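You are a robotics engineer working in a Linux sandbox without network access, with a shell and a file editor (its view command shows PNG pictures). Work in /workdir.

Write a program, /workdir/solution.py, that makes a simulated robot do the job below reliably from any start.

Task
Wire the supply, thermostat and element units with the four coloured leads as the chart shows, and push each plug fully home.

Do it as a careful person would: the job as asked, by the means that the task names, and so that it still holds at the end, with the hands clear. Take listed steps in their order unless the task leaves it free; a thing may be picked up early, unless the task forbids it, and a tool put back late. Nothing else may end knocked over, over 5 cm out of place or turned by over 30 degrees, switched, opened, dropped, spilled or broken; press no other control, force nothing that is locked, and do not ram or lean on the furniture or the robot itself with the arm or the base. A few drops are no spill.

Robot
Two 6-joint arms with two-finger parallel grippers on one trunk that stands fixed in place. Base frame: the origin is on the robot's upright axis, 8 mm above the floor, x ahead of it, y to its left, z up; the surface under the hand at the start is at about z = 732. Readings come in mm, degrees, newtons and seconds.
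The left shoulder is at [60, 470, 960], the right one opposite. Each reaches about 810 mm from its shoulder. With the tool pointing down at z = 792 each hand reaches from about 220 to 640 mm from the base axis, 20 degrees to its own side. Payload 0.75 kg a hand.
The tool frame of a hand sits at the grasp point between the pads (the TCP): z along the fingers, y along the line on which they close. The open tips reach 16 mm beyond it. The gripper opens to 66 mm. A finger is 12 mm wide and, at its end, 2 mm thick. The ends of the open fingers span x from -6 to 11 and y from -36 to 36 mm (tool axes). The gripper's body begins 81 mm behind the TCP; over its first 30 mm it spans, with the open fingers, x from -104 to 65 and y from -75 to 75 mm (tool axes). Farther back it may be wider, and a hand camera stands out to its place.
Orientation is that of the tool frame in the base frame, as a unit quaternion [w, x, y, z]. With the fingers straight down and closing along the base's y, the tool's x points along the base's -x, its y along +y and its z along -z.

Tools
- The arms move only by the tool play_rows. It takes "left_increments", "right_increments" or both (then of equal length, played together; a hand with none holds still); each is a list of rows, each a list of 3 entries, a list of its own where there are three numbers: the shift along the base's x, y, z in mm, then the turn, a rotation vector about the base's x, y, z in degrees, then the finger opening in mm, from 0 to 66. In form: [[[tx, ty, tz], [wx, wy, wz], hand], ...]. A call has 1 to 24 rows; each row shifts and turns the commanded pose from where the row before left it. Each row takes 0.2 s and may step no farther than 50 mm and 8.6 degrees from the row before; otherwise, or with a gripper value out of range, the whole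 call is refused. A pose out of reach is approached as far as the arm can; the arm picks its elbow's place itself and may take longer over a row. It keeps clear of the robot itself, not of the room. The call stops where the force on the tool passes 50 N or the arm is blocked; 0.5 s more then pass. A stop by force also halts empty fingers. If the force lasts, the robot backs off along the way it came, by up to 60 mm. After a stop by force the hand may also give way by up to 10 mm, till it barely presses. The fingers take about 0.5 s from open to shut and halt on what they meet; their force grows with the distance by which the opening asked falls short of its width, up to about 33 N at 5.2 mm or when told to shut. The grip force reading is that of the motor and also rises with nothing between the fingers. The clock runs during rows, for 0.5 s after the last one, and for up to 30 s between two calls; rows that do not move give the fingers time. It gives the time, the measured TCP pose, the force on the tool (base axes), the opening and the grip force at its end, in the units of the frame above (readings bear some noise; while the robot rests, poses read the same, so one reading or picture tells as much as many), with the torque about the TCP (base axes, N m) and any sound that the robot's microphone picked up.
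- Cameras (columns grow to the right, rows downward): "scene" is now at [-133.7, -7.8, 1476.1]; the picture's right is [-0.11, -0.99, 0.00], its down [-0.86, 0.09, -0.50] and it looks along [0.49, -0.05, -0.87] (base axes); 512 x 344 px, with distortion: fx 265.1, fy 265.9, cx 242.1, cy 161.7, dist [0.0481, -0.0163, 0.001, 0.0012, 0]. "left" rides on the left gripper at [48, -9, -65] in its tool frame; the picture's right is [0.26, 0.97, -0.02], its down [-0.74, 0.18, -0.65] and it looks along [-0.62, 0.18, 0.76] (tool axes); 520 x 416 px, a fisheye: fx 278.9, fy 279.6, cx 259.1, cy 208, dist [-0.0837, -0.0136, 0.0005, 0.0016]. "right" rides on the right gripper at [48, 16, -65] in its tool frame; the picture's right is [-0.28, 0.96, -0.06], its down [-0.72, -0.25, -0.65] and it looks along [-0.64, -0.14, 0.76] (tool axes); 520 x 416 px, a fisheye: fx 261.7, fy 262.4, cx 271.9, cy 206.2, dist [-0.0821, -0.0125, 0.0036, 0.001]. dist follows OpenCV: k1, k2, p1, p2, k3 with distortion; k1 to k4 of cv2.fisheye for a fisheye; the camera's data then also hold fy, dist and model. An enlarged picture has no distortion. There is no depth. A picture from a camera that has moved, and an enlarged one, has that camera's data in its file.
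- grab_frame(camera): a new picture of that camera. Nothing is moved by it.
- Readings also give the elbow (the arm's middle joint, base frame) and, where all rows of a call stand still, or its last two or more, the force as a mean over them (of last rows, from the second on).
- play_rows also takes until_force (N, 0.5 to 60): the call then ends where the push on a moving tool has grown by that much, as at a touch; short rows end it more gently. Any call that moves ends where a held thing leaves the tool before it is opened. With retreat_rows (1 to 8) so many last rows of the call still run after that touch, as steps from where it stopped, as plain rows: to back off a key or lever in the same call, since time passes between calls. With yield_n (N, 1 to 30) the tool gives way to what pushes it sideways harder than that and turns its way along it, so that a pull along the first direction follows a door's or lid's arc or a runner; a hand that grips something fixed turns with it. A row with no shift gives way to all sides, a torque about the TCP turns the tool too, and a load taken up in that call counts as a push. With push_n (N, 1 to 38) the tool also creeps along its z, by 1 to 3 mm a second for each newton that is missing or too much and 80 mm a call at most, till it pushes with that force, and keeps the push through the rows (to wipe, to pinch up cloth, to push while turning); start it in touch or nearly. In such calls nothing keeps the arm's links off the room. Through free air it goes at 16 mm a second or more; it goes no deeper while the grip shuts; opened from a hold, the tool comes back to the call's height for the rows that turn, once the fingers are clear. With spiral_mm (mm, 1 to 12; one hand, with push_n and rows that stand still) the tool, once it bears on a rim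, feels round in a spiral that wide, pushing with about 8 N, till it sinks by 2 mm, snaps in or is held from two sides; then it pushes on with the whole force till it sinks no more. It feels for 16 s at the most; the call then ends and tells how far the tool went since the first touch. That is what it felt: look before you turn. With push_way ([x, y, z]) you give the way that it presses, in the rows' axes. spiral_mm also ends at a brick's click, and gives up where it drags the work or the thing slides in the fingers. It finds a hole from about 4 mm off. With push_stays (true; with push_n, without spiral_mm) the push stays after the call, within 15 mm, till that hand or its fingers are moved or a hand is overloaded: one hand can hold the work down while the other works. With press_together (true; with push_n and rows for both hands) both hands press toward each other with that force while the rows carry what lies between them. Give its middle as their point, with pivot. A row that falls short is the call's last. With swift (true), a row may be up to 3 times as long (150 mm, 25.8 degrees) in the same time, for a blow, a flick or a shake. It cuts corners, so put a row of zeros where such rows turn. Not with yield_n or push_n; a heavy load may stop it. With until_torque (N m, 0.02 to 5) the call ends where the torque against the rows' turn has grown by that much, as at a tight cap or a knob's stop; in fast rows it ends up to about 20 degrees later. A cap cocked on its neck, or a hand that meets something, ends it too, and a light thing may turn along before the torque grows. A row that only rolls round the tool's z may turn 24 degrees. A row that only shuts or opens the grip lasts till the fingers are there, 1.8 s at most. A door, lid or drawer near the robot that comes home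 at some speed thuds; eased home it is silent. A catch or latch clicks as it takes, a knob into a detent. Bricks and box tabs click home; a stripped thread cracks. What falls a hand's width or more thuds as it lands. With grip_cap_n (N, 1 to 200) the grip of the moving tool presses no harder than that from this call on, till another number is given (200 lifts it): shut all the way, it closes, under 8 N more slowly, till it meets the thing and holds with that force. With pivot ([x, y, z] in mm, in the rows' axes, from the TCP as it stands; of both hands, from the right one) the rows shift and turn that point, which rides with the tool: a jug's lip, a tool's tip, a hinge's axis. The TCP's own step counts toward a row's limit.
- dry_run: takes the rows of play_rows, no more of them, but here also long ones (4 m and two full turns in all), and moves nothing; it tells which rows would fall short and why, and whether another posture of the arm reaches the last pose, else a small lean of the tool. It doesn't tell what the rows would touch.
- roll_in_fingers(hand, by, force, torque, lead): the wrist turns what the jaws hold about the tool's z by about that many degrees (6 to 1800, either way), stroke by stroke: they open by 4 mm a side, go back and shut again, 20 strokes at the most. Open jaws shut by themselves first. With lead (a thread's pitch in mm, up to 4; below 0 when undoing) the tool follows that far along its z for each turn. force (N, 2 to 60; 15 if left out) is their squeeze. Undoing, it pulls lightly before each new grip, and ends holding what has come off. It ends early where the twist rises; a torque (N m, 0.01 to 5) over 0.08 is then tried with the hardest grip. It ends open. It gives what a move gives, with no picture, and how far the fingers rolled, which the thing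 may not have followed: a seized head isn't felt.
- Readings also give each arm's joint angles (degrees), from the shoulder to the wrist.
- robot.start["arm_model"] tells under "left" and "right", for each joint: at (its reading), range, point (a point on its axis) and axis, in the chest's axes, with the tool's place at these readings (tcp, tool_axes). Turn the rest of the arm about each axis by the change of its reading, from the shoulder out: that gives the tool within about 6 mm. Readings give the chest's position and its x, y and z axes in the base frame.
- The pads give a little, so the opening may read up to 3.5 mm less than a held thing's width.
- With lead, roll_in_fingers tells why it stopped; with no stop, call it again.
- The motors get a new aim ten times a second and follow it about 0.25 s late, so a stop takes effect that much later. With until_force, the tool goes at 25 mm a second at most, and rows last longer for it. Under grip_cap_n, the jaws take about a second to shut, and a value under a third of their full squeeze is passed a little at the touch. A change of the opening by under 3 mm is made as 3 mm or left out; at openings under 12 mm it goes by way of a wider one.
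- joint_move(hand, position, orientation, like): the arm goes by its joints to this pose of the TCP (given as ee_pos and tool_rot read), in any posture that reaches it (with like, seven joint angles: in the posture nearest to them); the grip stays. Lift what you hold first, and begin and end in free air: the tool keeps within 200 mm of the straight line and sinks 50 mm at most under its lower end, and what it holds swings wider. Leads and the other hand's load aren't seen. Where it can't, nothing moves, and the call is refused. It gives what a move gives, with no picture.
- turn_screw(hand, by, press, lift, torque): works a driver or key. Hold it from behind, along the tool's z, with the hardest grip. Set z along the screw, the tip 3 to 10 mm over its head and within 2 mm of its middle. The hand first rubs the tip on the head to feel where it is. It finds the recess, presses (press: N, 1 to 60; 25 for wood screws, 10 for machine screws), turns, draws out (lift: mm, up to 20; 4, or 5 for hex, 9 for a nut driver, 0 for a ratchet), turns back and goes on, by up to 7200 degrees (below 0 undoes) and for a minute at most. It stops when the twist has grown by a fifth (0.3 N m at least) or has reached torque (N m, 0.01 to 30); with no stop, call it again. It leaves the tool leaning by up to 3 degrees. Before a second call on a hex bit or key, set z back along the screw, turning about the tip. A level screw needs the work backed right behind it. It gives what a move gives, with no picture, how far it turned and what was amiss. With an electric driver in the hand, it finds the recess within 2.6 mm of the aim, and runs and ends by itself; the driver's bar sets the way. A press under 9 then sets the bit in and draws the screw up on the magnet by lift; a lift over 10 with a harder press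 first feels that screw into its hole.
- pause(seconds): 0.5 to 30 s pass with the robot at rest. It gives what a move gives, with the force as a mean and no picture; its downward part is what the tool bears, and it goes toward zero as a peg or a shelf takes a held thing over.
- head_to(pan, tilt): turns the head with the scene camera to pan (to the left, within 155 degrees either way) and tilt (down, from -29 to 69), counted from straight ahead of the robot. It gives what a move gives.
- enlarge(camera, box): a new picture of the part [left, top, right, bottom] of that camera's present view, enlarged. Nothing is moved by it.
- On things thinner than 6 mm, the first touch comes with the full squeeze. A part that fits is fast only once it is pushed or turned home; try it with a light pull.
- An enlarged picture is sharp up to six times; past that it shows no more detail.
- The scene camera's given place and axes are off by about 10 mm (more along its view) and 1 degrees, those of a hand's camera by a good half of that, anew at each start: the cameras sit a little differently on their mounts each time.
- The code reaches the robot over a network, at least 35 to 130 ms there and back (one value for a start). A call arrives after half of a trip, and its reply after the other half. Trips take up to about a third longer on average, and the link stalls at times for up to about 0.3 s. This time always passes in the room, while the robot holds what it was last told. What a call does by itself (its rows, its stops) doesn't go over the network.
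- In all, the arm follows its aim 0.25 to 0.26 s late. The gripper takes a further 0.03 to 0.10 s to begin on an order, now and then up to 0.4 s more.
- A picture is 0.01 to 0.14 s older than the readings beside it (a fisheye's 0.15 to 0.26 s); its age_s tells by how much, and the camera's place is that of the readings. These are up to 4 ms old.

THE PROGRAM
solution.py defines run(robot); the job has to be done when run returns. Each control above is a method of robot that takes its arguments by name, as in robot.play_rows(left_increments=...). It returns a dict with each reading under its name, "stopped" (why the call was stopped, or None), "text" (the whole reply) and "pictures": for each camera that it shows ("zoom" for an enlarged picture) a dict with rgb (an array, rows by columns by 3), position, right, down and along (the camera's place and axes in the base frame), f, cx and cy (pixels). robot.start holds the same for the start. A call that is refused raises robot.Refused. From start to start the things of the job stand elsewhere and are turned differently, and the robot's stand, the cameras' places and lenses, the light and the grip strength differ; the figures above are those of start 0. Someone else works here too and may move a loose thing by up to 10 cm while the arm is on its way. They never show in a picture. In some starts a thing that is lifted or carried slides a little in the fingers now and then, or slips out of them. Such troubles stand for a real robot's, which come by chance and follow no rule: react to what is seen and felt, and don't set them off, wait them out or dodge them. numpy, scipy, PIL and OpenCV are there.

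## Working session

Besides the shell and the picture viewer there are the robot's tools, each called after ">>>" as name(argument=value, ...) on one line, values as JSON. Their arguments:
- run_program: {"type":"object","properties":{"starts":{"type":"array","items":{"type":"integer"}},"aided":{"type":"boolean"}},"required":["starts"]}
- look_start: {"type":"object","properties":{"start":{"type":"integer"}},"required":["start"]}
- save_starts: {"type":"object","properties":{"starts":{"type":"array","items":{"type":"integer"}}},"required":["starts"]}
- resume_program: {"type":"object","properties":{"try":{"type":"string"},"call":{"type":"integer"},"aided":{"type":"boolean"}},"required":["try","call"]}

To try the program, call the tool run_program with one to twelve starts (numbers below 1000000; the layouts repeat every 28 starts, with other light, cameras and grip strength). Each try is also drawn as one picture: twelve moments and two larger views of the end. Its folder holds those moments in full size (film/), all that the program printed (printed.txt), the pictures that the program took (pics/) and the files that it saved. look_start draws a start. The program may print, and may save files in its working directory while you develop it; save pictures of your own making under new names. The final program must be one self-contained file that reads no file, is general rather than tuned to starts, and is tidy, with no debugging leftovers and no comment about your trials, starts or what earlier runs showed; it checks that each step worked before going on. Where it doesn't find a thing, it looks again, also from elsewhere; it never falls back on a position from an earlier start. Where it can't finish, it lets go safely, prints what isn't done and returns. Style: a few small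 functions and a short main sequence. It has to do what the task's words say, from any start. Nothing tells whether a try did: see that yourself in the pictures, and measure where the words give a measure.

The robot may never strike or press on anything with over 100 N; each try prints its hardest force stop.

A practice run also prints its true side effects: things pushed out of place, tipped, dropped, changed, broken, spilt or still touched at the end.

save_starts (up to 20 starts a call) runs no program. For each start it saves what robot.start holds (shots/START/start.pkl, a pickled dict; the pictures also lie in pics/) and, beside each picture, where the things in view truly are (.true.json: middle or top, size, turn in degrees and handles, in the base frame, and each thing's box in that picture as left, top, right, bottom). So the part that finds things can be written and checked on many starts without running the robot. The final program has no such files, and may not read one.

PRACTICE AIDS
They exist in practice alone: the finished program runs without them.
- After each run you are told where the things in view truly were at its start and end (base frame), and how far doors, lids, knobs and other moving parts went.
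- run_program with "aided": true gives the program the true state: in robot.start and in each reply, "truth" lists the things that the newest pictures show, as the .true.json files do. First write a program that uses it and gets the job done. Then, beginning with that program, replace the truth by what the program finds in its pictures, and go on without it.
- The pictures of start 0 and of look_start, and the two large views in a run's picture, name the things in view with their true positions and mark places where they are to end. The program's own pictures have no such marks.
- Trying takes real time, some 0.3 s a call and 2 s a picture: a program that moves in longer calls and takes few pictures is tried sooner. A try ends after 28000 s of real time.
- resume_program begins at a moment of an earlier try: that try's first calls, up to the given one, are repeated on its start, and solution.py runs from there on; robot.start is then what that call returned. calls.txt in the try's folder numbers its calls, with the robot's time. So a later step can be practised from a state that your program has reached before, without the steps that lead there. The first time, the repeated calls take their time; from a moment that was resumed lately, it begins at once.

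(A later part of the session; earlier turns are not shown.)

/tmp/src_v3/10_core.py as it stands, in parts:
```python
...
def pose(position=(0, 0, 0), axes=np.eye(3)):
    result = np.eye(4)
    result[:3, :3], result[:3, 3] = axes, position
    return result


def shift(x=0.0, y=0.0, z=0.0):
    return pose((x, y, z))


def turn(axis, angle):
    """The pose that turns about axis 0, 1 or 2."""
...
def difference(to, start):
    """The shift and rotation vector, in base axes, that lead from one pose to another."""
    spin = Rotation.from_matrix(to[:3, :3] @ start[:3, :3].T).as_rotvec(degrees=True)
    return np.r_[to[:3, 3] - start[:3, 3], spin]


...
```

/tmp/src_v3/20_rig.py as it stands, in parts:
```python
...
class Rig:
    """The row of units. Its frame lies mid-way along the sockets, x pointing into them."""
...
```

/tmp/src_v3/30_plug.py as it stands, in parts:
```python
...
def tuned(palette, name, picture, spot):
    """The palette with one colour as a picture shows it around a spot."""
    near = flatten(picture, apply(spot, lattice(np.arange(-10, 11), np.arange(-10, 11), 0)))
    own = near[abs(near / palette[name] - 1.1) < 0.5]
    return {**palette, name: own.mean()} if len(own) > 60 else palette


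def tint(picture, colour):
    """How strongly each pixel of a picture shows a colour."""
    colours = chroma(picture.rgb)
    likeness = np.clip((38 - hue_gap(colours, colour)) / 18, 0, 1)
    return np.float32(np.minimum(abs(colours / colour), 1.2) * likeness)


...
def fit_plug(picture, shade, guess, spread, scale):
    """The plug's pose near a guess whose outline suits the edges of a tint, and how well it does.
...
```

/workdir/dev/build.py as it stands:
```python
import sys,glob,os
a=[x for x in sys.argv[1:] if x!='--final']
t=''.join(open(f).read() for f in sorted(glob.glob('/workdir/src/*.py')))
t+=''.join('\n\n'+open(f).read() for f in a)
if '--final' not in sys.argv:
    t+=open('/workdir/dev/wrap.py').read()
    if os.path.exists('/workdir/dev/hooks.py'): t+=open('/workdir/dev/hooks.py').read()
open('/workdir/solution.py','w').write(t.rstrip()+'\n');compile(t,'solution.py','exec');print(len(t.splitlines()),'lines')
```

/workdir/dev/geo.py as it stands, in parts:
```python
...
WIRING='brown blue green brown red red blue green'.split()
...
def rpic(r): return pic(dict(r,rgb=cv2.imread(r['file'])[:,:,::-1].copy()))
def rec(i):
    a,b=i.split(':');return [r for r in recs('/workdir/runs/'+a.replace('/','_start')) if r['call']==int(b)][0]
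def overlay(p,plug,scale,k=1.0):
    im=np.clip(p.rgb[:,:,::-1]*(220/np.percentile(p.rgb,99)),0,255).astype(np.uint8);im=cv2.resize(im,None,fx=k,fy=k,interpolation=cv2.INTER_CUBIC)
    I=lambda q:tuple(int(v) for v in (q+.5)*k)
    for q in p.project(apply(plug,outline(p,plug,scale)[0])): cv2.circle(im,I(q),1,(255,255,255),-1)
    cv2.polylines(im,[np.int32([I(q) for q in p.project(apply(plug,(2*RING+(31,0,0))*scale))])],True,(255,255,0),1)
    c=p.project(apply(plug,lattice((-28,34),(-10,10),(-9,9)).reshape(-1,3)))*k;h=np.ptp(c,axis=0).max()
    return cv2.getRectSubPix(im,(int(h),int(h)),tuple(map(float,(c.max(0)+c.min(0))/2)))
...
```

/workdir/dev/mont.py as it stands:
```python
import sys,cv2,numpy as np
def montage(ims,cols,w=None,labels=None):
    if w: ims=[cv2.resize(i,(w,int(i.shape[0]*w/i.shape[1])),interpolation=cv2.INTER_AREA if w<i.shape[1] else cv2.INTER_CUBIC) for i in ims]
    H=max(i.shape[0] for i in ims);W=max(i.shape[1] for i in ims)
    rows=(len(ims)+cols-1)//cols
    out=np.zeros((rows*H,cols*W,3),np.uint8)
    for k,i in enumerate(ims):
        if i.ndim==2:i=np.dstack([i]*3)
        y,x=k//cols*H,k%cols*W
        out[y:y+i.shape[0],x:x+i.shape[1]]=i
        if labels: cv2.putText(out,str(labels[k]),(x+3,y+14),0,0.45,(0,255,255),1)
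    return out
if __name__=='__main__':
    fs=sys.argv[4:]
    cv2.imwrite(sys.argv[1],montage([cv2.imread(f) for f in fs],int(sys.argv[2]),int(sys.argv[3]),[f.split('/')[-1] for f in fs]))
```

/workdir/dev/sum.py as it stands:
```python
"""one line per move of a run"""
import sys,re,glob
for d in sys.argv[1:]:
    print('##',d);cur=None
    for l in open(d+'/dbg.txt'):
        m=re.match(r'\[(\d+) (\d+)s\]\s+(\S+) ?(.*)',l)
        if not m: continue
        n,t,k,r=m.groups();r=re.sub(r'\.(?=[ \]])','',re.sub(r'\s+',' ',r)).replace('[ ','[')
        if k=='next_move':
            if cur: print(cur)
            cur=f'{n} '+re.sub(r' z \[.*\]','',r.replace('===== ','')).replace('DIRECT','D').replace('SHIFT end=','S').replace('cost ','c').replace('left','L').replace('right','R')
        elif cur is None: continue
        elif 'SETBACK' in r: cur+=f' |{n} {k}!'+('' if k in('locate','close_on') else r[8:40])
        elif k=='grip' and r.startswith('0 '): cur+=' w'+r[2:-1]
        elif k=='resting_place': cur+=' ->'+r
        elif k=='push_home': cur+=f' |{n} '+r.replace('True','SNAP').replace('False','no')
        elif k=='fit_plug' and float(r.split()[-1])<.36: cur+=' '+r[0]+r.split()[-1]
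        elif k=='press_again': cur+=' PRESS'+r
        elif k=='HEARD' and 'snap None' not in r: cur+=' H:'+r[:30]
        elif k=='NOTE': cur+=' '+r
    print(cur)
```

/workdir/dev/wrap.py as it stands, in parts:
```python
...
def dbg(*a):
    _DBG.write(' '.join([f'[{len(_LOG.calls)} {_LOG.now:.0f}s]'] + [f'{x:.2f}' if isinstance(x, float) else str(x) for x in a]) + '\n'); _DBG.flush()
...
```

```bash
cd /workdir && cat > dev/t43.py <<'E'
import re,glob,numpy as np
np.set_printoptions(precision=2,suppress=True,linewidth=200)
rows=[]
for d in sorted(glob.glob('runs/022_start*')+glob.glob('runs/023_start*')+glob.glob('runs/037_start*')):
    last=None;per={}
    for l in open(d+'/dbg.txt'):
        m=re.search(r'===== (\w+) (\d) (\w+)',l)
        if m: s=int(m[2]);arm=m[3];n=0
        m=re.search(r'fit_plug (left|right) \[(.*?)\]',l)
        if m: last=np.array(m[2].split(),float)
        m=re.search(r'push_home (True|False) \[(.*?)\]',l)
        if m:
            n+=1
            if m[1]=='True' and last is not None:
                e=np.array(m[2].split(),float);per.setdefault(arm,[]).append((s,n,last[1],e[1],e[2]));rows.append((last[1],e[1],e[2],arm=='left',n))
        if 'fit_plug scene' in l: last=None
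    for a,v in per.items(): print(d[5:],a[0],' '.join('[%d n%d h%+.1f y%+.1f z%+.1f]'%x for x in v))
R=np.array(rows,float);A=np.c_[R[:,0],R[:,3],1-R[:,3]]
for k in (1,2):
    c=np.linalg.lstsq(A,R[:,k],rcond=None)[0];print(c,R[:,k].std(),(R[:,k]-A@c).std())
print(np.bincount(R[:,4].astype(int)))
E
python3 dev/t43.py
```

```text
022_start10 l [0 n1 h-0.3 y-0.3 z-0.7] [3 n1 h+0.3 y+0.3 z-0.1] [4 n1 h+0.1 y+0.8 z-0.9] [2 n1 h+0.1 y+0.5 z-0.4] [1 n1 h+0.2 y+0.2 z-0.3]
022_start10 r [5 n1 h-0.2 y+0.2 z+0.2] [7 n1 h-0.6 y+0.1 z-0.2] [6 n2 h-0.6 y+0.3 z-0.0]
022_start11 l [2 n2 h-0.1 y-0.0 z+0.3] [0 n1 h-0.0 y-0.1 z-0.5] [3 n1 h-0.1 y-0.0 z+0.2] [1 n2 h-0.1 y-0.1 z+0.0]
022_start11 r [7 n1 h-0.1 y+0.6 z+0.6] [6 n1 h-0.2 y+0.7 z+0.8] [4 n1 h-0.2 y+0.5 z+0.7] [5 n3 h-0.3 y-0.1 z+0.5]
022_start13 r [5 n1 h-0.6 y-0.2 z-0.2] [4 n1 h+0.5 y-0.1 z+1.0] [7 n1 h-0.4 y+0.2 z-0.5] [6 n1 h-0.6 y+0.6 z-0.5]
022_start13 l [0 n1 h-0.2 y-0.0 z-0.8] [3 n1 h+0.4 y+0.1 z-0.1] [2 n1 h+0.1 y+0.1 z+0.3] [1 n1 h-0.8 y+0.9 z+0.3]
022_start14 l [2 n1 h+0.3 y+0.7 z-0.3] [0 n1 h-0.0 y+0.6 z+0.1] [1 n1 h-0.1 y+0.7 z-0.5]
022_start14 r [6 n1 h-0.2 y-0.8 z-1.0] [5 n1 h+0.2 y-1.1 z-0.7]
022_start15 r [7 n1 h+0.5 y+0.1 z-1.4]
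022_start15 l [2 n1 h-0.2 y-0.7 z+0.5] [0 n1 h+0.3 y-0.6 z-0.5] [3 n1 h+0.1 y-0.9 z+0.3] [5 n1 h-0.2 y-0.8 z+1.3] [4 n1 h-0.2 y-0.9 z+1.5] [1 n2 h-0.9 y-0.9 z-1.4]
022_start16 l [0 n1 h-0.5 y-0.6 z-0.2] [2 n2 h-0.1 y-0.3 z+0.4] [1 n1 h-0.3 y-1.0 z-0.2]
022_start16 r [3 n1 h-0.4 y-0.3 z-0.7] [7 n1 h-0.2 y-0.4 z-1.4] [6 n1 h-0.4 y-0.1 z-1.2]
022_start8 r [7 n1 h+0.5 y+0.2 z-0.9] [3 n1 h+0.2 y+0.6 z+0.1] [6 n1 h+0.1 y+0.5 z-1.3]
022_start8 l [2 n1 h+0.1 y-0.3 z+0.1] [4 n1 h-0.0 y+1.0 z-0.6] [1 n1 h+0.2 y-0.2 z+0.1]
022_start9 r [6 n1 h-0.5 y+0.5 z-0.8] [7 n1 h-0.5 y-0.5 z-0.8] [5 n1 h-0.4 y-0.4 z-1.0] [4 n1 h-0.6 y-0.7 z-0.3]
022_start9 l [2 n1 h-0.1 y-0.2 z+0.3] [0 n6 h-0.6 y+1.2 z+0.6]
023_start17 r [7 n1 h-1.3 y+0.4 z-1.0] [3 n1 h-1.1 y+0.8 z-0.3] [5 n1 h-1.2 y+0.6 z-0.9] [4 n1 h-1.1 y+1.3 z-1.0] [6 n1 h-1.3 y+1.0 z-1.5]
023_start17 l [2 n2 h+0.4 y+0.7 z+0.9] [0 n1 h+0.2 y+0.5 z+0.5] [1 n3 h+0.3 y+0.7 z+0.6]
023_start18 l [0 n2 h+0.6 y-0.6 z+0.1] [3 n1 h+0.3 y-0.7 z-0.7]
023_start18 r [5 n1 h+0.7 y-0.4 z-1.1]
023_start19 r [7 n1 h+0.3 y-1.1 z-1.9] [3 n1 h-0.6 y+0.1 z-1.7] [5 n1 h-0.1 y-0.5 z-2.4] [4 n1 h+0.2 y-0.8 z-0.9] [6 n1 h+0.1 y-0.2 z-2.3]
023_start19 l [2 n1 h-0.0 y+0.8 z-0.9] [0 n2 h+0.3 y+0.2 z-1.3] [1 n1 h-0.0 y+0.2 z-1.4]
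023_start20 l [0 n1 h-0.1 y-0.6 z-0.0] [2 n1 h-0.3 y-1.1 z-0.5] [1 n1 h-0.2 y-1.0 z-0.3]
023_start20 r [7 n1 h+0.2 y+0.6 z-0.9] [5 n1 h+0.1 y+0.9 z-0.8] [4 n1 h+0.1 y+0.9 z-0.3] [6 n1 h+0.2 y+0.9 z-0.6]
023_start21 r [7 n1 h-0.4 y+0.5 z-0.5] [4 n1 h-0.2 y+0.2 z-0.9] [5 n1 h-0.1 y+0.1 z-0.9] [6 n1 h-0.8 y+0.2 z-1.2]
023_start21 l [2 n1 h+1.3 y+0.2 z+0.7] [0 n6 h+1.5 y+0.3 z+0.6] [3 n1 h+1.6 y+0.3 z-0.1] [1 n2 h+1.4 y+0.8 z+1.0]
023_start22 l [0 n1 h+0.5 y-0.8 z+0.2] [3 n1 h+0.3 y-1.4 z-0.3] [2 n1 h+0.4 y-1.1 z+0.1] [5 n1 h+0.4 y-1.1 z+0.3] [4 n1 h+0.5 y-0.9 z+0.5] [1 n1 h+0.3 y-1.2 z-0.2]
023_start22 r [7 n1 h-0.1 y-0.0 z+0.1] [6 n2 h-0.6 y+0.0 z+0.1]
023_start23 l [0 n1 h+0.7 y+0.4 z+0.3] [3 n5 h+1.3 y+0.5 z-1.3] [4 n5 h+1.2 y+0.8 z-1.1] [2 n1 h+0.7 y+0.6 z-0.1] [1 n1 h+1.4 y+0.7 z-0.7]
023_start23 r [5 n6 h+0.1 y-0.6 z-0.2] [7 n1 h+0.1 y-0.2 z-0.3] [6 n1 h-0.0 y-0.2 z-0.8]
023_start24 l [5 n7 h-0.1 y+0.4 z+0.9] [1 n1 h+0.2 y-0.0 z-0.2]
023_start24 r [7 n2 h-0.1 y+1.1 z-0.7]
023_start25 l [0 n1 h-0.7 y+0.8 z-0.7] [2 n1 h-0.7 y+0.4 z-0.3] [1 n2 h-0.4 y+1.1 z-1.4]
023_start25 r [3 n1 h-1.1 y+1.7 z-1.0] [7 n2 h-0.8 y+1.6 z-0.8] [6 n1 h-0.9 y+1.2 z-0.6] [4 n1 h-0.9 y+1.6 z-0.7] [5 n2 h-1.0 y+1.6 z-0.6]
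023_start26 l [0 n1 h+0.6 y-0.4 z-1.0] [3 n1 h+0.7 y+0.1 z+0.4] [2 n2 h+0.6 y+0.2 z-0.1] [1 n1 h+0.3 y-0.3 z-0.1]
023_start26 r [7 n1 h-0.2 y+0.1 z-0.0] [6 n1 h-0.3 y+0.1 z-0.8] [5 n3 h-0.5 y-0.2 z+1.0] [4 n1 h-0.2 y-0.3 z-0.3]
023_start27 r [5 n1 h-0.5 y+0.1 z+0.2] [4 n1 h-0.4 y-0.4 z-0.7] [7 n1 h-0.2 y-0.3 z+0.2] [6 n1 h-0.8 y-0.0 z-0.8]
023_start27 l [0 n1 h+0.8 y-0.5 z+0.0] [3 n1 h+0.8 y-1.0 z-0.3] [2 n1 h+0.7 y-0.9 z-0.2] [1 n1 h+0.7 y-1.1 z+0.4]
037_start28 l [0 n1 h-0.1 y-0.3 z-0.2] [3 n1 h+0.3 y-0.0 z+0.0] [2 n1 h-0.1 y+0.2 z+0.2] [5 n5 h-0.1 y-0.1 z+0.1] [4 n1 h+0.1 y-0.3 z-0.1] [1 n1 h-0.8 y+0.1 z+0.9]
037_start28 r [7 n1 h-0.0 y+0.5 z-0.7] [6 n1 h-0.8 y+0.6 z-0.7]
037_start29 r [7 n1 h-1.0 y+0.1 z-0.1] [5 n2 h-1.1 y-0.1 z-0.6] [4 n1 h-1.1 y+0.7 z-0.9] [6 n3 h-1.2 y-0.1 z-0.1]
037_start29 l [2 n1 h+1.2 y-0.2 z-0.2] [0 n1 h+1.2 y-1.1 z-0.9] [3 n1 h+1.2 y-0.3 z-0.5] [1 n1 h+1.0 y+0.2 z+0.3]
037_start30 r [7 n1 h+0.1 y+0.4 z+0.3] [3 n1 h-0.7 y-0.3 z-0.7] [5 n1 h+0.7 y-0.2 z+0.7] [4 n1 h+0.3 y+0.0 z-0.0] [6 n1 h+0.2 y+0.1 z+0.2]
037_start30 l [2 n1 h+0.4 y-0.4 z-0.4] [0 n1 h+0.7 y+0.0 z-0.5] [1 n1 h-1.0 y+0.6 z+1.8]
037_start31 l [0 n1 h-0.2 y+0.4 z+0.4] [3 n1 h-0.2 y+0.1 z-0.9] [5 n1 h-0.8 y-1.4 z-1.3] [2 n1 h-0.2 y+0.6 z+0.1] [1 n1 h-0.4 y+0.6 z+0.0]
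037_start31 r [4 n1 h-1.6 y+0.8 z-1.3] [7 n1 h-1.6 y+0.1 z-0.1] [6 n1 h-1.6 y+0.2 z-0.2]
037_start32 r [7 n1 h+0.0 y-0.1 z-0.4] [4 n1 h+0.2 y-0.5 z-0.9] [5 n2 h-0.1 y-0.3 z-0.1] [6 n1 h-0.2 y+0.1 z-0.2] [3 n1 h-0.0 y+0.0 z-0.9]
037_start32 l [2 n1 h+0.0 y-0.3 z-0.7] [1 n1 h+0.5 y-0.2 z-1.3] [0 n1 h+0.7 y-0.3 z-0.8]
037_start33 l [0 n1 h+0.2 y+0.1 z-0.7] [3 n1 h+0.5 y-0.0 z-0.4] [4 n1 h-0.1 y+0.2 z-0.6] [2 n1 h+0.4 y+0.2 z-0.6] [1 n1 h+0.5 y-0.1 z-0.3]
037_start33 r [5 n1 h-1.9 y+0.4 z-0.1] [7 n2 h-0.5 y+0.2 z-0.1] [6 n1 h-0.5 y+0.2 z-0.4]
037_start34 l [2 n1 h-0.1 y-1.0 z-0.2] [0 n1 h+0.0 y-1.1 z-0.2] [3 n1 h+0.7 y-1.7 z-0.3] [4 n1 h+0.2 y-1.9 z-0.1] [1 n1 h+0.3 y-1.2 z+0.2]
037_start34 r [7 n1 h+0.5 y-0.3 z+0.1] [5 n6 h-0.2 y-0.2 z-0.0] [6 n1 h-0.0 y-0.4 z-0.3]
037_start35 l [0 n1 h+2.2 y-3.4 z+0.2] [3 n1 h+1.7 y-3.6 z+2.0] [2 n7 h+1.2 y-3.2 z+1.9] [1 n14 h+1.2 y-3.7 z+1.7]
037_start35 r [7 n1 h-0.4 y+0.7 z-0.4] [5 n1 h-0.3 y+0.9 z-1.1] [4 n1 h-0.3 y+1.5 z+0.2] [6 n1 h-0.8 y+1.0 z-0.7]
037_start40 l [0 n1 h-0.1 y+0.5 z-1.2] [2 n6 h-0.4 y+0.5 z+0.2] [1 n2 h-0.3 y+0.4 z-0.8]
037_start40 r [3 n1 h-0.2 y+1.2 z-0.0] [7 n1 h+0.3 y+0.7 z-0.6] [5 n1 h+0.0 y+0.6 z+0.1] [4 n1 h-0.1 y+0.8 z-0.4] [6 n1 h-0.0 y+0.7 z-0.3]
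037_start46 l [0 n1 h+0.2 y-0.1 z-1.6] [3 n1 h-0.1 y-0.3 z-1.2] [2 n1 h-0.1 y+0.1 z-0.3] [5 n1 h+0.3 y-0.7 z-1.4] [1 n1 h+0.0 y-0.2 z+0.0]
037_start46 r [7 n1 h-0.3 y+0.8 z-1.0] [4 n1 h-0.5 y+1.0 z-1.2] [6 n1 h-0.7 y+0.5 z-1.9]
[-0.45 -0.13  0.1 ] 0.810491896148021 0.7293711736851449
[ 0.15 -0.16 -0.47] 0.712410191558147 0.6797797022114714
[  0 177  19   4   0   3   5   2   0   0   0   0   0   0   1]
```

```bash
cd /workdir && python3 dev/sum.py runs/022_start* runs/023_start* $(ls -d runs/037_start* | grep -v t35) | grep -E "^##| no " | cut -c1-420 | sed 's/\[[-0-9 ]*\] c[0-9]*//' | head -90
```

```text
## runs/022_start10
428 blue 6 R D  w13.0 |455 no [-15.54 0.82 -3.77] |475 SNAP [0.47 0.34 -0.04]
## runs/022_start11
83 green 2 L D  w12.5 |109 no [-14.36 -0.1 0.16] |132 SNAP [-0.31 -0 0.34]
370 blue 1 L D  w12.5 |396 no [-13.94 0.25 -0.77] |420 SNAP [0.26 -0.09 0.02]
610 red 5 R D  w12.5 |639 no [-12.36 1.49 -0.69] |654 no [-12.56 0.73 0.08] H:None stopped in row 1 (right h |680 SNAP [-0.02 -0.05 0.46]
## runs/022_start13
## runs/022_start14
141 green 7 R D  w11.9 H:None stopped in row 1 (right h |179 no [-1.53 -0.51 -0.4 ] w11.9 H:None stopped in row 1 (right h |205 SNAP [1.35 -0.4 -0.17] PRESS7
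214 brown 3 R D  w11.9 H:None stopped in row 2 (right h |248 no [-3.53 -0.17 -0.87] w12.2 H:None stopped in row 2 (right h |275 no [-3.88 -0.36 -0.43] PRESS3 w11.9 |300 SNAP [0.73 1.13 -0.32] PRESS3 H:None stopped in row 4 (left ha H:None stopped in row 5 (left ha H:None stopped in row 5 (left ha
520 red 4 R D  w11.9 H:None stopped in row 2 (right h |557 no [0.02 -0.38 -0.66] w11.9 |584 SNAP [1.31 -0.25 -0.57] PRESS4
## runs/022_start15
365 blue 1 L D  w13.5 w13.4 |400 no [-12.03 -0.12 -0.37] |422 SNAP [5.1 -0.88 -1.42]
455 blue 6 R D  w13.6 w12.8 |498 no [6.04 0.17 2.13] w12.9 |523 SNAP [0.08 0.41 -0.18] PRESS6
## runs/022_start16
210 green 2 L D  w12.1 |236 no [-13.56 -1.52 0.01] |254 SNAP [0.59 -0.26 0.39]
264 red 5 R D  w12.1 |302 no [-1.67 -0.14 -0.75] w12.4 |324 SNAP [0.47 -0.07 -0.34] PRESS5
334 red 4 R D  w12.2 H:None stopped in row 2 (right h |371 no [-3.34 0.01 -0.18] w12.3 |394 SNAP [0.02 -0.15 -0.12] PRESS4
## runs/022_start8
209 brown 0 L D  w12.0 H:None stopped in row 1 (left ha |247 no [-1.76 0.27 -0.72] w12.2 |270 SNAP [0.72 -0.23 -0.42] PRESS0
280 red 5 R D  w12.0 |318 no [-3.89 0.92 -1.41] w12.4 |344 SNAP [0.22 -0.42 -0.82] PRESS5
## runs/022_start9
133 blue 1 L D  w11.9 H:None stopped in row 1 (left ha |170 no [-2.56 -0.16 0.02] w12.2 |195 SNAP [1.04 0.41 -0.48] PRESS1
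313 brown 0 L D  w13.0 w13.7 |350 no [-19.74 -1.96 -5.26] |364 no [-18.53 -2.85 -3.48] |378 no [-17.82 -2.56 -3.12] |392 no [-17.25 -2.19 -3.89] |406 no [-16.98 0.45 -2.48] |428 SNAP [-1.81 1.17 0.59]
504 brown 3 L D  w12.2 |542 no [-3.32 -0.7 0.16] w12.2 |568 SNAP [0.02 -0.14 0.11] PRESS3
## runs/023_start17
132 green 2 L D  w12.2 |158 no [-16.58 -2.28 -3.06] |179 SNAP [-0.91 0.66 0.88]
443 blue 1 L D  w12.5 |469 no [-15.47 -0.61 -0.47] |483 no [-15.13 -0.67 -0.43] |508 SNAP [-0.24 0.74 0.62] s0.35
## runs/023_start18
82 brown 0 L D  w12.6 |109 no [-12.94 -0.46 -1.82] |133 SNAP [0.44 -0.58 0.14]
## runs/023_start19
294 brown 0 L D  w12.2 |320 no [-13.62 2.06 -0.58] |343 SNAP [1.89 0.2 -1.32]
## runs/023_start20
125 brown 3 L D  w12.8 |153 no [-12.03 -1.37 -0.22] |178 no [-3.95 -1.23 -0.04] w12.8 H:None stopped in row 1 (left ha |206 SNAP [0.69 0.14 -0.1 ] PRESS3
## runs/023_start21
263 brown 0 L D  w12.2 |289 no [-15.86 -0.41 -1.1 ] |303 no [-16.22 -0.13 -2.48] |317 no [-15.59 0.43 -0.93] |331 no [-15.4 -0.61 -5.01] |345 no [-15.27 0.66 -2.02] |367 SNAP [-0.85 0.31 0.56]
421 blue 1 L D  w12.2 |447 no [-15.53 0.2 -2.08] |469 SNAP [-0.67 0.8 0.96]
## runs/023_start22
352 blue 6 R D  w14.7 w13.5 |387 no [-15.02 0.46 0.24] |410 SNAP [0.79 0.02 0.12] s0.34
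## runs/023_start23
123 brown 3 L D  w12.9 |149 no [-16.24 -1.7 -0.81] |163 no [-15.26 -2.54 0.24] |177 no [-14.81 -2.7 0.09] |191 no [-14.7 -0.72 -1.76] |213 SNAP [0.95 0.5 -1.31]
222 red 5 R D  w12.9 |250 no [-14.89 0.76 -1.28] |264 no [-15.22 0.81 -0.83] |278 no [-15.62 1.86 -0.29] |292 no [-15.07 0.66 -1.3 ] |306 no [-15.74 2.52 -1.42] |329 SNAP [0.3 -0.56 -0.19]
339 red 4 L D  w12.9 l0.33 |365 no [-16.19 -2.31 -1.2 ] |379 no [-16.9 -2.76 -1.7 ] |393 no [-15.28 -0.22 -1.33] |407 no [-15.93 -2.55 -3.19] |430 SNAP [0.26 0.75 -1.08]
## runs/023_start24
81 brown 3 L D  w12.2 |109 no [-13.39 -0.67 0.46] |123 no [-13.88 -0.49 -0.96] |149 no [-1.85 0.54 -0.41] w12.2 H:None stopped in row 1 (left ha |172 no [-3.1 0.43 -0.38] PRESS3 w12.2 H:None stopped in row 1 (left ha |198 no [-3.25 0.42 0.06] PRESS3 w12.2 |224 no [-1.89 0.01 -0.3 ] PRESS3 w12.2 H:None stopped in row 1 (left ha |251 SNAP [0.53 0.36 -0.27] PRESS3
281 brown 0 L D  w12.2 H:None stopped in row 1 (left ha |319 no [-0.3 0.1 -0.89] w12.2 |341 SNAP [0.5 -0.15 -0.43] PRESS0
350 red 5 L D  w12.2 |376 no [-14.44 -1.52 0.82] |390 no [-15.86 -3.82 -0.51] |404 no [-14.85 0.17 -0.27] |418 no [-15.91 -2.62 -2.34] |432 no [-14.49 0.14 -0.35] |446 no [-13.86 0.51 0.59] |470 SNAP [0 0.44 0.91] H:None stopped in row 2 (left ha
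503 red 4 L D  w12.2 |529 no [-13.76 -0.38 -1.42] H:None stopped in row 2 (left ha |553 no [-4.02 0.12 -0.45] w12.2 H:None stopped in row 2 (left ha |578 no [-5.15 0.29 -0.33] PRESS4 s0.35 w12.2 H:None stopped in row 2 (left ha |606 no [-4.89 0.48 0.13] PRESS4 w12.2 H:None stopped in row 2 (left ha |631 no [-4.88 -0.24 -0.33] PRESS4 w12.2 H:None stopped in row 2 (left ha |657 no [-4.27 0.02 -0.28]
692 blue 6 R D  w12.2 |728 no [-3.46 1.72 -0.25] w13.0 |756 no [-3.12 1.79 -0.9 ] PRESS6 w12.6 |784 SNAP [-0.76 2.21 -0.35] PRESS6
840 green 2 L D  w12.2 |877 no [-1.82 -0.11 -0.77] w12.2 |903 SNAP [0.72 0.23 -0.17] PRESS2
967 green 7 R D  w16.2 w13.7 |1002 no [-14.52 1.31 -0.14] |1025 SNAP [0.66 1.08 -0.72]
## runs/023_start25
175 green 7 R D  w12.5 |202 no [-13.36 0.87 -1.28] |225 SNAP [1.29 1.58 -0.77]
327 blue 1 L D  w12.5 |354 no [-13.84 -2.9 -1.57] |379 SNAP [2.33 1.12 -1.39]
434 red 5 R D  w12.5 |461 no [-14.24 1.46 -3.36] |485 SNAP [1.8 1.63 -0.64] s0.35
## runs/023_start26
274 green 2 L D  w12.2 |300 no [-15.53 -1.03 -1.88] |324 SNAP [6.24 0.19 -0.06]
422 red 5 R D  w12.2 |449 no [-13.18 0.48 -0.51] |463 no [-14.1 1.13 -1.02] |487 SNAP [5.23 -0.24 0.98]
## runs/023_start27
## runs/037_start28
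261 red 5 L D  w14.2 w14.6 |298 no [-13.81 0.01 -1.8 ] |312 no [-16.99 -1.58 -1.4 ] |326 no [-15.85 -1.03 -0.79] |340 no [-16.73 -3.08 -2.7 ] |365 SNAP [0.1 -0.1 0.14]
## runs/037_start29
310 red 5 R D  w12.0 |338 no [-13.61 0.93 -3.75] |363 SNAP [0.97 -0.13 -0.6 ]
446 blue 6 R D  w13.1 w12.2 |482 no [-13.84 0.36 -2.53] |496 no [-13.15 0.51 -1.04] |517 SNAP [0.88 -0.14 -0.11]
## runs/037_start30
## runs/037_start31
## runs/037_start32
210 red 5 R D  w12.5 |237 no [-14.01 1.27 -0.53] |262 SNAP [0.36 -0.26 -0.08]
## runs/037_start33
336 green 7 R D  w12.5 |363 no [-14.88 0.14 -0.5 ] |385 SNAP [0.37 0.2 -0.09]
## runs/037_start34
267 red 5 R D  w12.0 |294 no [-13.72 0.93 -0.76] |308 no [-13.79 0.98 -0.72] |322 no [-14.78 0.67 -0.61] |336 no [-15.12 1.45 -2.54] |350 no [-15.19 2.72 -1.85] |373 SNAP [-0.09 -0.2 -0.01]
## runs/037_start40
216 green 2 L D  w12.4 |243 no [-15 -0.87 -0.13] |257 no [-15.72 -0.81 -0.29] |271 no [-14.77 -0.35 -0.75] |285 no [-15.82 -1.19 -2.74] |299 no [-14.41 0.28 -0.57] |323 SNAP [-0.13 0.51 0.25]
428 blue 1 L D  w12.4 |455 no [-15.23 -0.16 -0.52] |479 SNAP [0.38 0.42 -0.78]
## runs/037_start46
```

```bash
cd /workdir && sed -n '/^\[187 /,/^\[298 /p' runs/037_start30/dbg.txt | grep -v " adv "; sed -n '/^\[276 /,/^\[291 /p' runs/037_start35/dbg.txt
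```

```text
[187 190s] next_move ===== brown 0 left DIRECT [418. 124. 743.  35.] z [ 0.45  0.   -0.89] cost 425
[190 196s] fit_plug left [  2.53  -0.13   0.32  -0.89  16.74 -13.85] 0.49
[190 196s] locate [  2.53  -0.13   0.     0.     0.   -14.38]
[198 204s]    grip 0 13.00
[198 204s] close_on [ 0.47 -1.41  0.1  -0.17 -0.1   0.16] 13.18
[201 209s] carry 12.8 [ 1.36 -1.02  4.51]
[202 209s] fit_plug left [-1.94  1.12  1.48  1.16 26.03  0.82] 0.41
[202 209s] resting_place [379. 181. 743.  28.]
[206 216s] carry 12.8 [ 0.96 -2.04  4.33]
[207 217s]    grip 30 29.70
[211 223s] fit_plug scene [ 0.92 -0.19  0.    1.98 -0.61 -0.32] 0.41
[212 223s] fit_plug scene [ 0.69 -0.06  0.02 -1.16 -0.84 -0.76] 0.45
[214 223s] next_move ===== brown 0 left DIRECT [374. 186. 743.  25.] z [ 0.45  0.   -0.89] cost 471
[217 229s] fit_plug left [ 2.12 -0.08  0.09 -1.73 15.93 -5.58] 0.49
[217 229s] locate [ 2.12 -0.08  0.    0.    0.   -5.98]
[225 236s]    grip 0 12.80
[225 236s] close_on [ 1.9  -1.37 -0.39 -0.33 -0.37 -0.1 ] 12.97
[229 242s] carry 12.8 [ 0.55 -1.1   4.37]
[230 242s] fit_plug left [-2.43  1.07  1.57  1.11 26.14  0.91] 0.40
[230 242s] resting_place [397. 120. 743.  28.]
[234 249s] carry 12.8 [ 0.53 -2.05  3.79]
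[235 250s]    grip 30 29.70
[239 256s] fit_plug scene [ 0.86 -0.2   0.    2.17 -0.71 -0.22] 0.41
[240 256s] fit_plug scene [ 0.71 -0.07  0.   -1.2  -0.75 -0.58] 0.44
[242 256s] next_move ===== brown 0 left DIRECT [392. 127. 743.   5.] z [ 0.45  0.   -0.89] cost 460
[245 262s] fit_plug left [ 0.95 -0.03 -0.05 -2.45 14.65 -1.15] 0.48
[245 262s] locate [ 0.95 -0.03  0.    0.    0.   -1.5 ]
[253 269s]    grip 0 12.50
[253 269s] close_on [ 2.35 -1.82  0.95 -0.32 -0.35  0.04] 12.67
[256 275s] carry 12.5 [ 1.39 -2.21  4.53]
[257 275s] fit_plug left [-2.2   1.16  0.19  1.   27.26  1.12] 0.41
[257 275s] resting_place [336.  82. 743.  -2.]
[261 282s] carry 12.5 [ 0.45 -1.47  4.19]
[262 283s]    grip 30 29.70
[266 289s] fit_plug scene [ 0.79 -0.23  0.    2.41 -0.77 -0.25] 0.41
[267 289s] fit_plug scene [ 0.68 -0.08  0.01 -1.08 -0.84 -0.67] 0.45
[269 289s] next_move ===== brown 0 left DIRECT [328.  88. 743. -20.] z [ 0.45  0.   -0.89] cost 454
[272 295s] fit_plug left [ 0.62  1.47  0.31 11.67  0.01  1.68] 0.43
[272 295s] locate [0.62 1.47 0.   0.   0.   1.67]
[280 302s]    grip 0 16.50
[280 302s] close_on [ 0.43 -0.76 -1.   -0.14 -0.    0.52] 16.73
[281 304s]    grip 23.00 22.40
[289 311s]    grip 0 16.30
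[289 311s] close_on [-0.7  -1.35 -0.31 -0.21 -0.23  0.61] 16.52
[290 312s]    grip 23.00 23.30
[291 313s]    grip 30 30.40
[295 319s] fit_plug scene [ 0.84 -0.22 -0.01  2.09 -0.66 -0.22] 0.41
[296 319s] fit_plug scene [ 0.69 -0.07  0.01 -0.94 -0.85 -0.61] 0.45
[298 319s] next_move ===== brown 3 right DIRECT [ 393. -123.  743.  -20.] z [ 0.45  0.   -0.89] cost 505
```

```bash
cd /workdir && cat > dev/t44.py <<'E'
from geo import *
ims=[];labs=[]
for i in sys.argv[1:]:
    r=rec(i);p=rpic(r);rig=Rig(r['rig']);c=WIRING[r['socket']];guess=r['spot']
    shade=tint(p,tuned(r['palette'],c,p,guess)[c])
    for g in (guess,guess@shift(0,0,6)@turn(1,22)):
        plug,m=fit_plug(p,shade,g,np.array((4,4,.8,8,5,10)),rig.scale)
        ims.append(overlay(p,plug,rig.scale));labs.append(f"{r['id']} {m:.2f}");print(r['id'],difference(inv(guess)@plug,pose()),m)
    ims.append(p.rgb[:,:,::-1].copy());labs.append('')
cv2.imwrite('view/m.png',montage(ims,3,440,labels=labs))
E
python3 dev/t44.py 037/30:190 037/30:245 037/30:272; grep -h -B1 "\] locate \[" runs/02[23]_start*/dbg.txt runs/037_start*/dbg.txt | grep fit_plug | sed 's/.*\[\(.*\)\]/\1/' | awk '{print int($5+(($5>0)?0.5:-0.5))}' | sort -n | uniq -c | awk '{printf "%s:%s ",$2,$1}'
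```

```text
037/30:190 [  2.53  -0.13   0.32  -0.89  16.74 -13.85] 0.48567048
037/30:190 [ -3.32  -1.24   6.     1.81  21.4  -10.68] 0.50770074
037/30:245 [ 0.95 -0.03 -0.05 -2.45 14.65 -1.15] 0.47882348
037/30:245 [-5.51 -1.16  6.61  2.8  20.88  0.27] 0.47742432
037/30:272 [ 0.62  1.47  0.31 11.67  0.01  1.68] 0.43082204
037/30:272 [-4.65  0.46  7.84  7.27 18.44  3.31] 0.3553552
-8:1 -4:6 -3:22 -2:36 -1:70 0:59 1:37 2:7 3:4 4:4 5:1 6:2 7:1 8:2 9:2 15:1 16:1 17:1 18:1 19:1 
```

View /workdir/view/m.png

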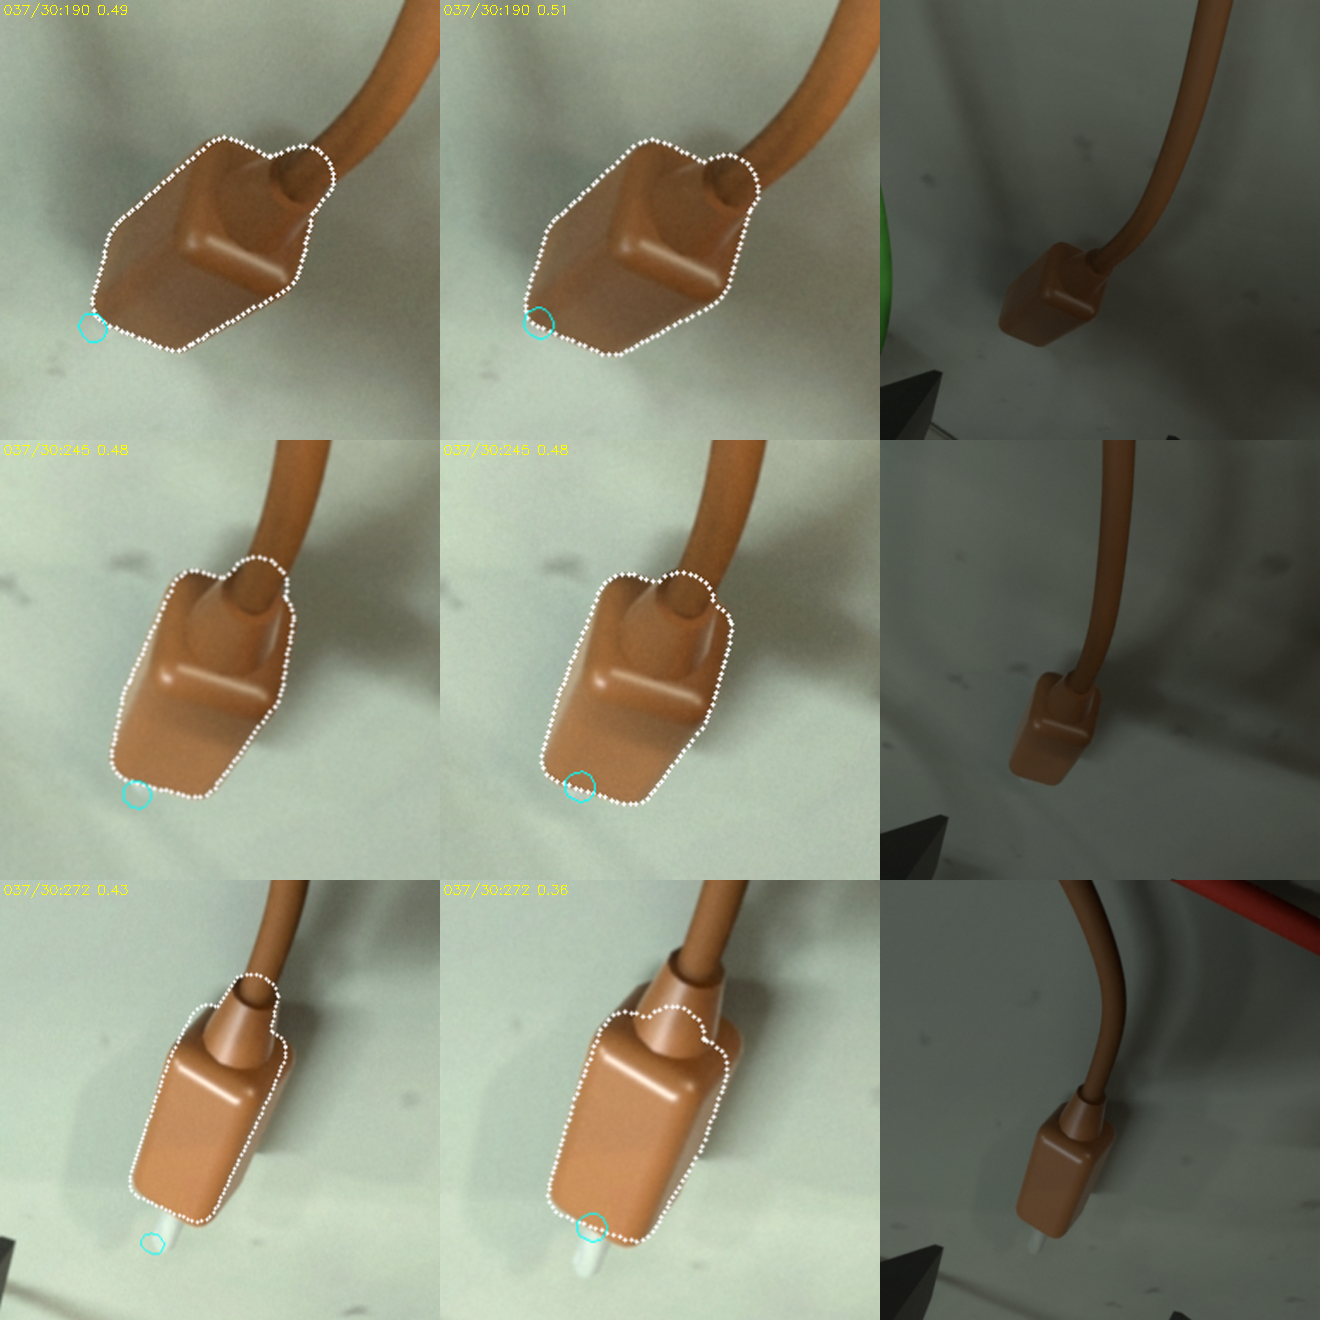

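```bash
cd /workdir
python3 dev/sum.py runs/037_start46 runs/037_start29; cat dev/sub.py; cat dev/resume.py; cat dev/t25.py
```

```text
## runs/037_start46
74 brown 0 L D [387 201 738 135] c494 w12.2 |107 SNAP [1.37 -0.06 -1.56]
115 brown 3 L D [382 -81 738 -80] c0 w12.2 |151 SNAP [1.23 -0.27 -1.2 ]
160 green 7 R D [361 -185 738 -75] c534 w12.2 |195 SNAP [1.37 0.75 -1 ]
205 green 2 L D [278 192 738 100] c0 w12.2 |237 SNAP [-0.37 0.13 -0.31]
247 red 5 L D [309 -101 738 -120] c575 w12.2 |283 SNAP [-0.32 -0.69 -1.45] s0.35
293 red 4 R S62 [361 74 738 93] c190 w2.9 ->[318 12 738 93] H:None stopped in row 4 (right h |305 carry!stopped in row 4 (right hand): t s0.35
314 red 4 R S170 [390 -28 738 125] c269 w2.4 ->[387 -142 738 97] s0.35
337 red 4 R S110 [370 -92 738 76] c264 w2.2 ->[408 -161 738 100] s0.35
361 red 4 R D [362 -39 738 100] c39 w12.2 |397 SNAP [1.85 0.99 -1.19] s0.35
407 blue 6 R D [259 -272 738 -120] c631 w12.2 |444 SNAP [3.5 0.5 -1.89]
454 blue 1 R S38? [257 -142 738 180] c187 w1.2 s0.35
482 blue 1 L D [295 -107 738 -110] c0 w12.2 |514 SNAP [-0.38 -0.24 0.02] s0.34
## runs/037_start29
83 green 7 R D [426 -213 745 -50] c340 w12.3 |120 SNAP [0.66 0.09 -0.1 ]
128 green 2 L S38 [467 119 745 82] c209 w2.9 ->[394 81 745 58]
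150 green 2 L D [415 115 745 55] c0 w12.0 |181 SNAP [-0.17 -0.17 -0.21]
190 brown 0 L D [443 33 745 75] c415 w13.8 w13.7 |235 SNAP [0.36 -1.13 -0.87]
244 brown 3 L S194? [367 36 745 -98] c256 w2.3 ->[415 153 745 -98]
267 brown 3 L D [393 -30 745 -85] c16 w12.0 |300 SNAP [0.87 -0.3 -0.5 ]
310 red 5 R D [325 -121 745 -60] c553 w12.0 |338 no [-13.61 0.93 -3.75] |363 SNAP [0.97 -0.13 -0.6 ]
373 red 4 R D [306 42 745 90] c0 w12.0 |412 SNAP [1.78 0.72 -0.92]
422 blue 6 R S38 [250 -281 745 -92] c858 w2.6 ->[320 -266 745 -92]
446 blue 6 R D [304 -296 745 -125] c609 w13.1 w12.2 |482 no [-13.84 0.36 -2.53] |496 no [-13.15 0.51 -1.04] |517 SNAP [0.88 -0.14 -0.11]
527 blue 1 R S38? [252 -197 745 179] c187 w1.7
555 blue 1 L D [232 -150 745 -120] c23 w12.7 w12.6 |598 SNAP [0.26 0.17 0.27]
def sub(p,*pairs):
    p='/workdir/src/'+p;t=open(p).read()
    for a,b in zip(pairs[::2],pairs[1::2]):
        assert t.count(a)==1,(t.count(a),a)
        t=t.replace(a,b)
    open(p,'w').write(t)
"""python3 dev/resume.py RUNDIR CALL [exp.py]: builds solution.py that goes on from the last round's start <= CALL"""
import sys,pickle,os
S=pickle.load(open(sys.argv[1]+'/states.pkl','rb'));k=max(c for c in S if c<=int(sys.argv[2]))
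open('/tmp/res.py','w').write(f'''_S = {S[k]!r}
def _init(self, head, arms):
    self.head, self.arms, self.rig, self.wiring, self.palette = head, arms, Rig(np.array(_S['rig'])), _S['wiring'], _S['palette']
    self.filled, self.home, self.tried = set(_S['filled']), set(_S['home']), []
    head.errors = np.array(_S['head']); self.pressed = []
    for a, (e, aim, o, sh) in zip(arms, _S['arms']): a.errors = np.array(e)
Job.__init__ = _init
_ainit = Arm.__init__
def _arm(self, robot, name):
    e, aim, o, sh = _S['arms'][name == 'right']
    robot.start.setdefault('arm_model', {{}}).setdefault(name, dict(point=[0, np.subtract(sh, robot.start['chest position'])]))
    _ainit(self, robot, name); self.aim = np.array(aim)
Arm.__init__ = _arm
''')
os.system('python3 dev/build.py /tmp/res.py '+' '.join(sys.argv[3:]));print('resume at call',k)
from t17 import *
import geo as _g
def plan_at(i,R=None):
    """survey that ends at call i"""
    a,b=i.split(':');R=R or recs('/workdir/runs/'+a.replace('/','_start'),'survey');R=[r for r in R if r['call']<=int(b)][-2:]
    P=[rpic(r) for r in R];it=iter(P);_g.look=lambda *a:next(it);rig=Rig(R[0]['rig'])
    plan=survey([0,0],rig,R[0]['palette'])
    im=np.hstack([p.sample(p.rgb,h) for p,h in zip(P,np.hsplit(plan.grid,2))])[::-1,::-1,::-1]
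    return plan,im,R[0]
if __name__=='__main__':
    ims=[]
    for i in sys.argv[1:]:
        plan,im,r=plan_at(i);ims.append(np.vstack([im[90:],draw(plan)[90:]]))
    cv2.imwrite('view/m.png',montage(ims,3,500,labels=sys.argv[1:]))
```

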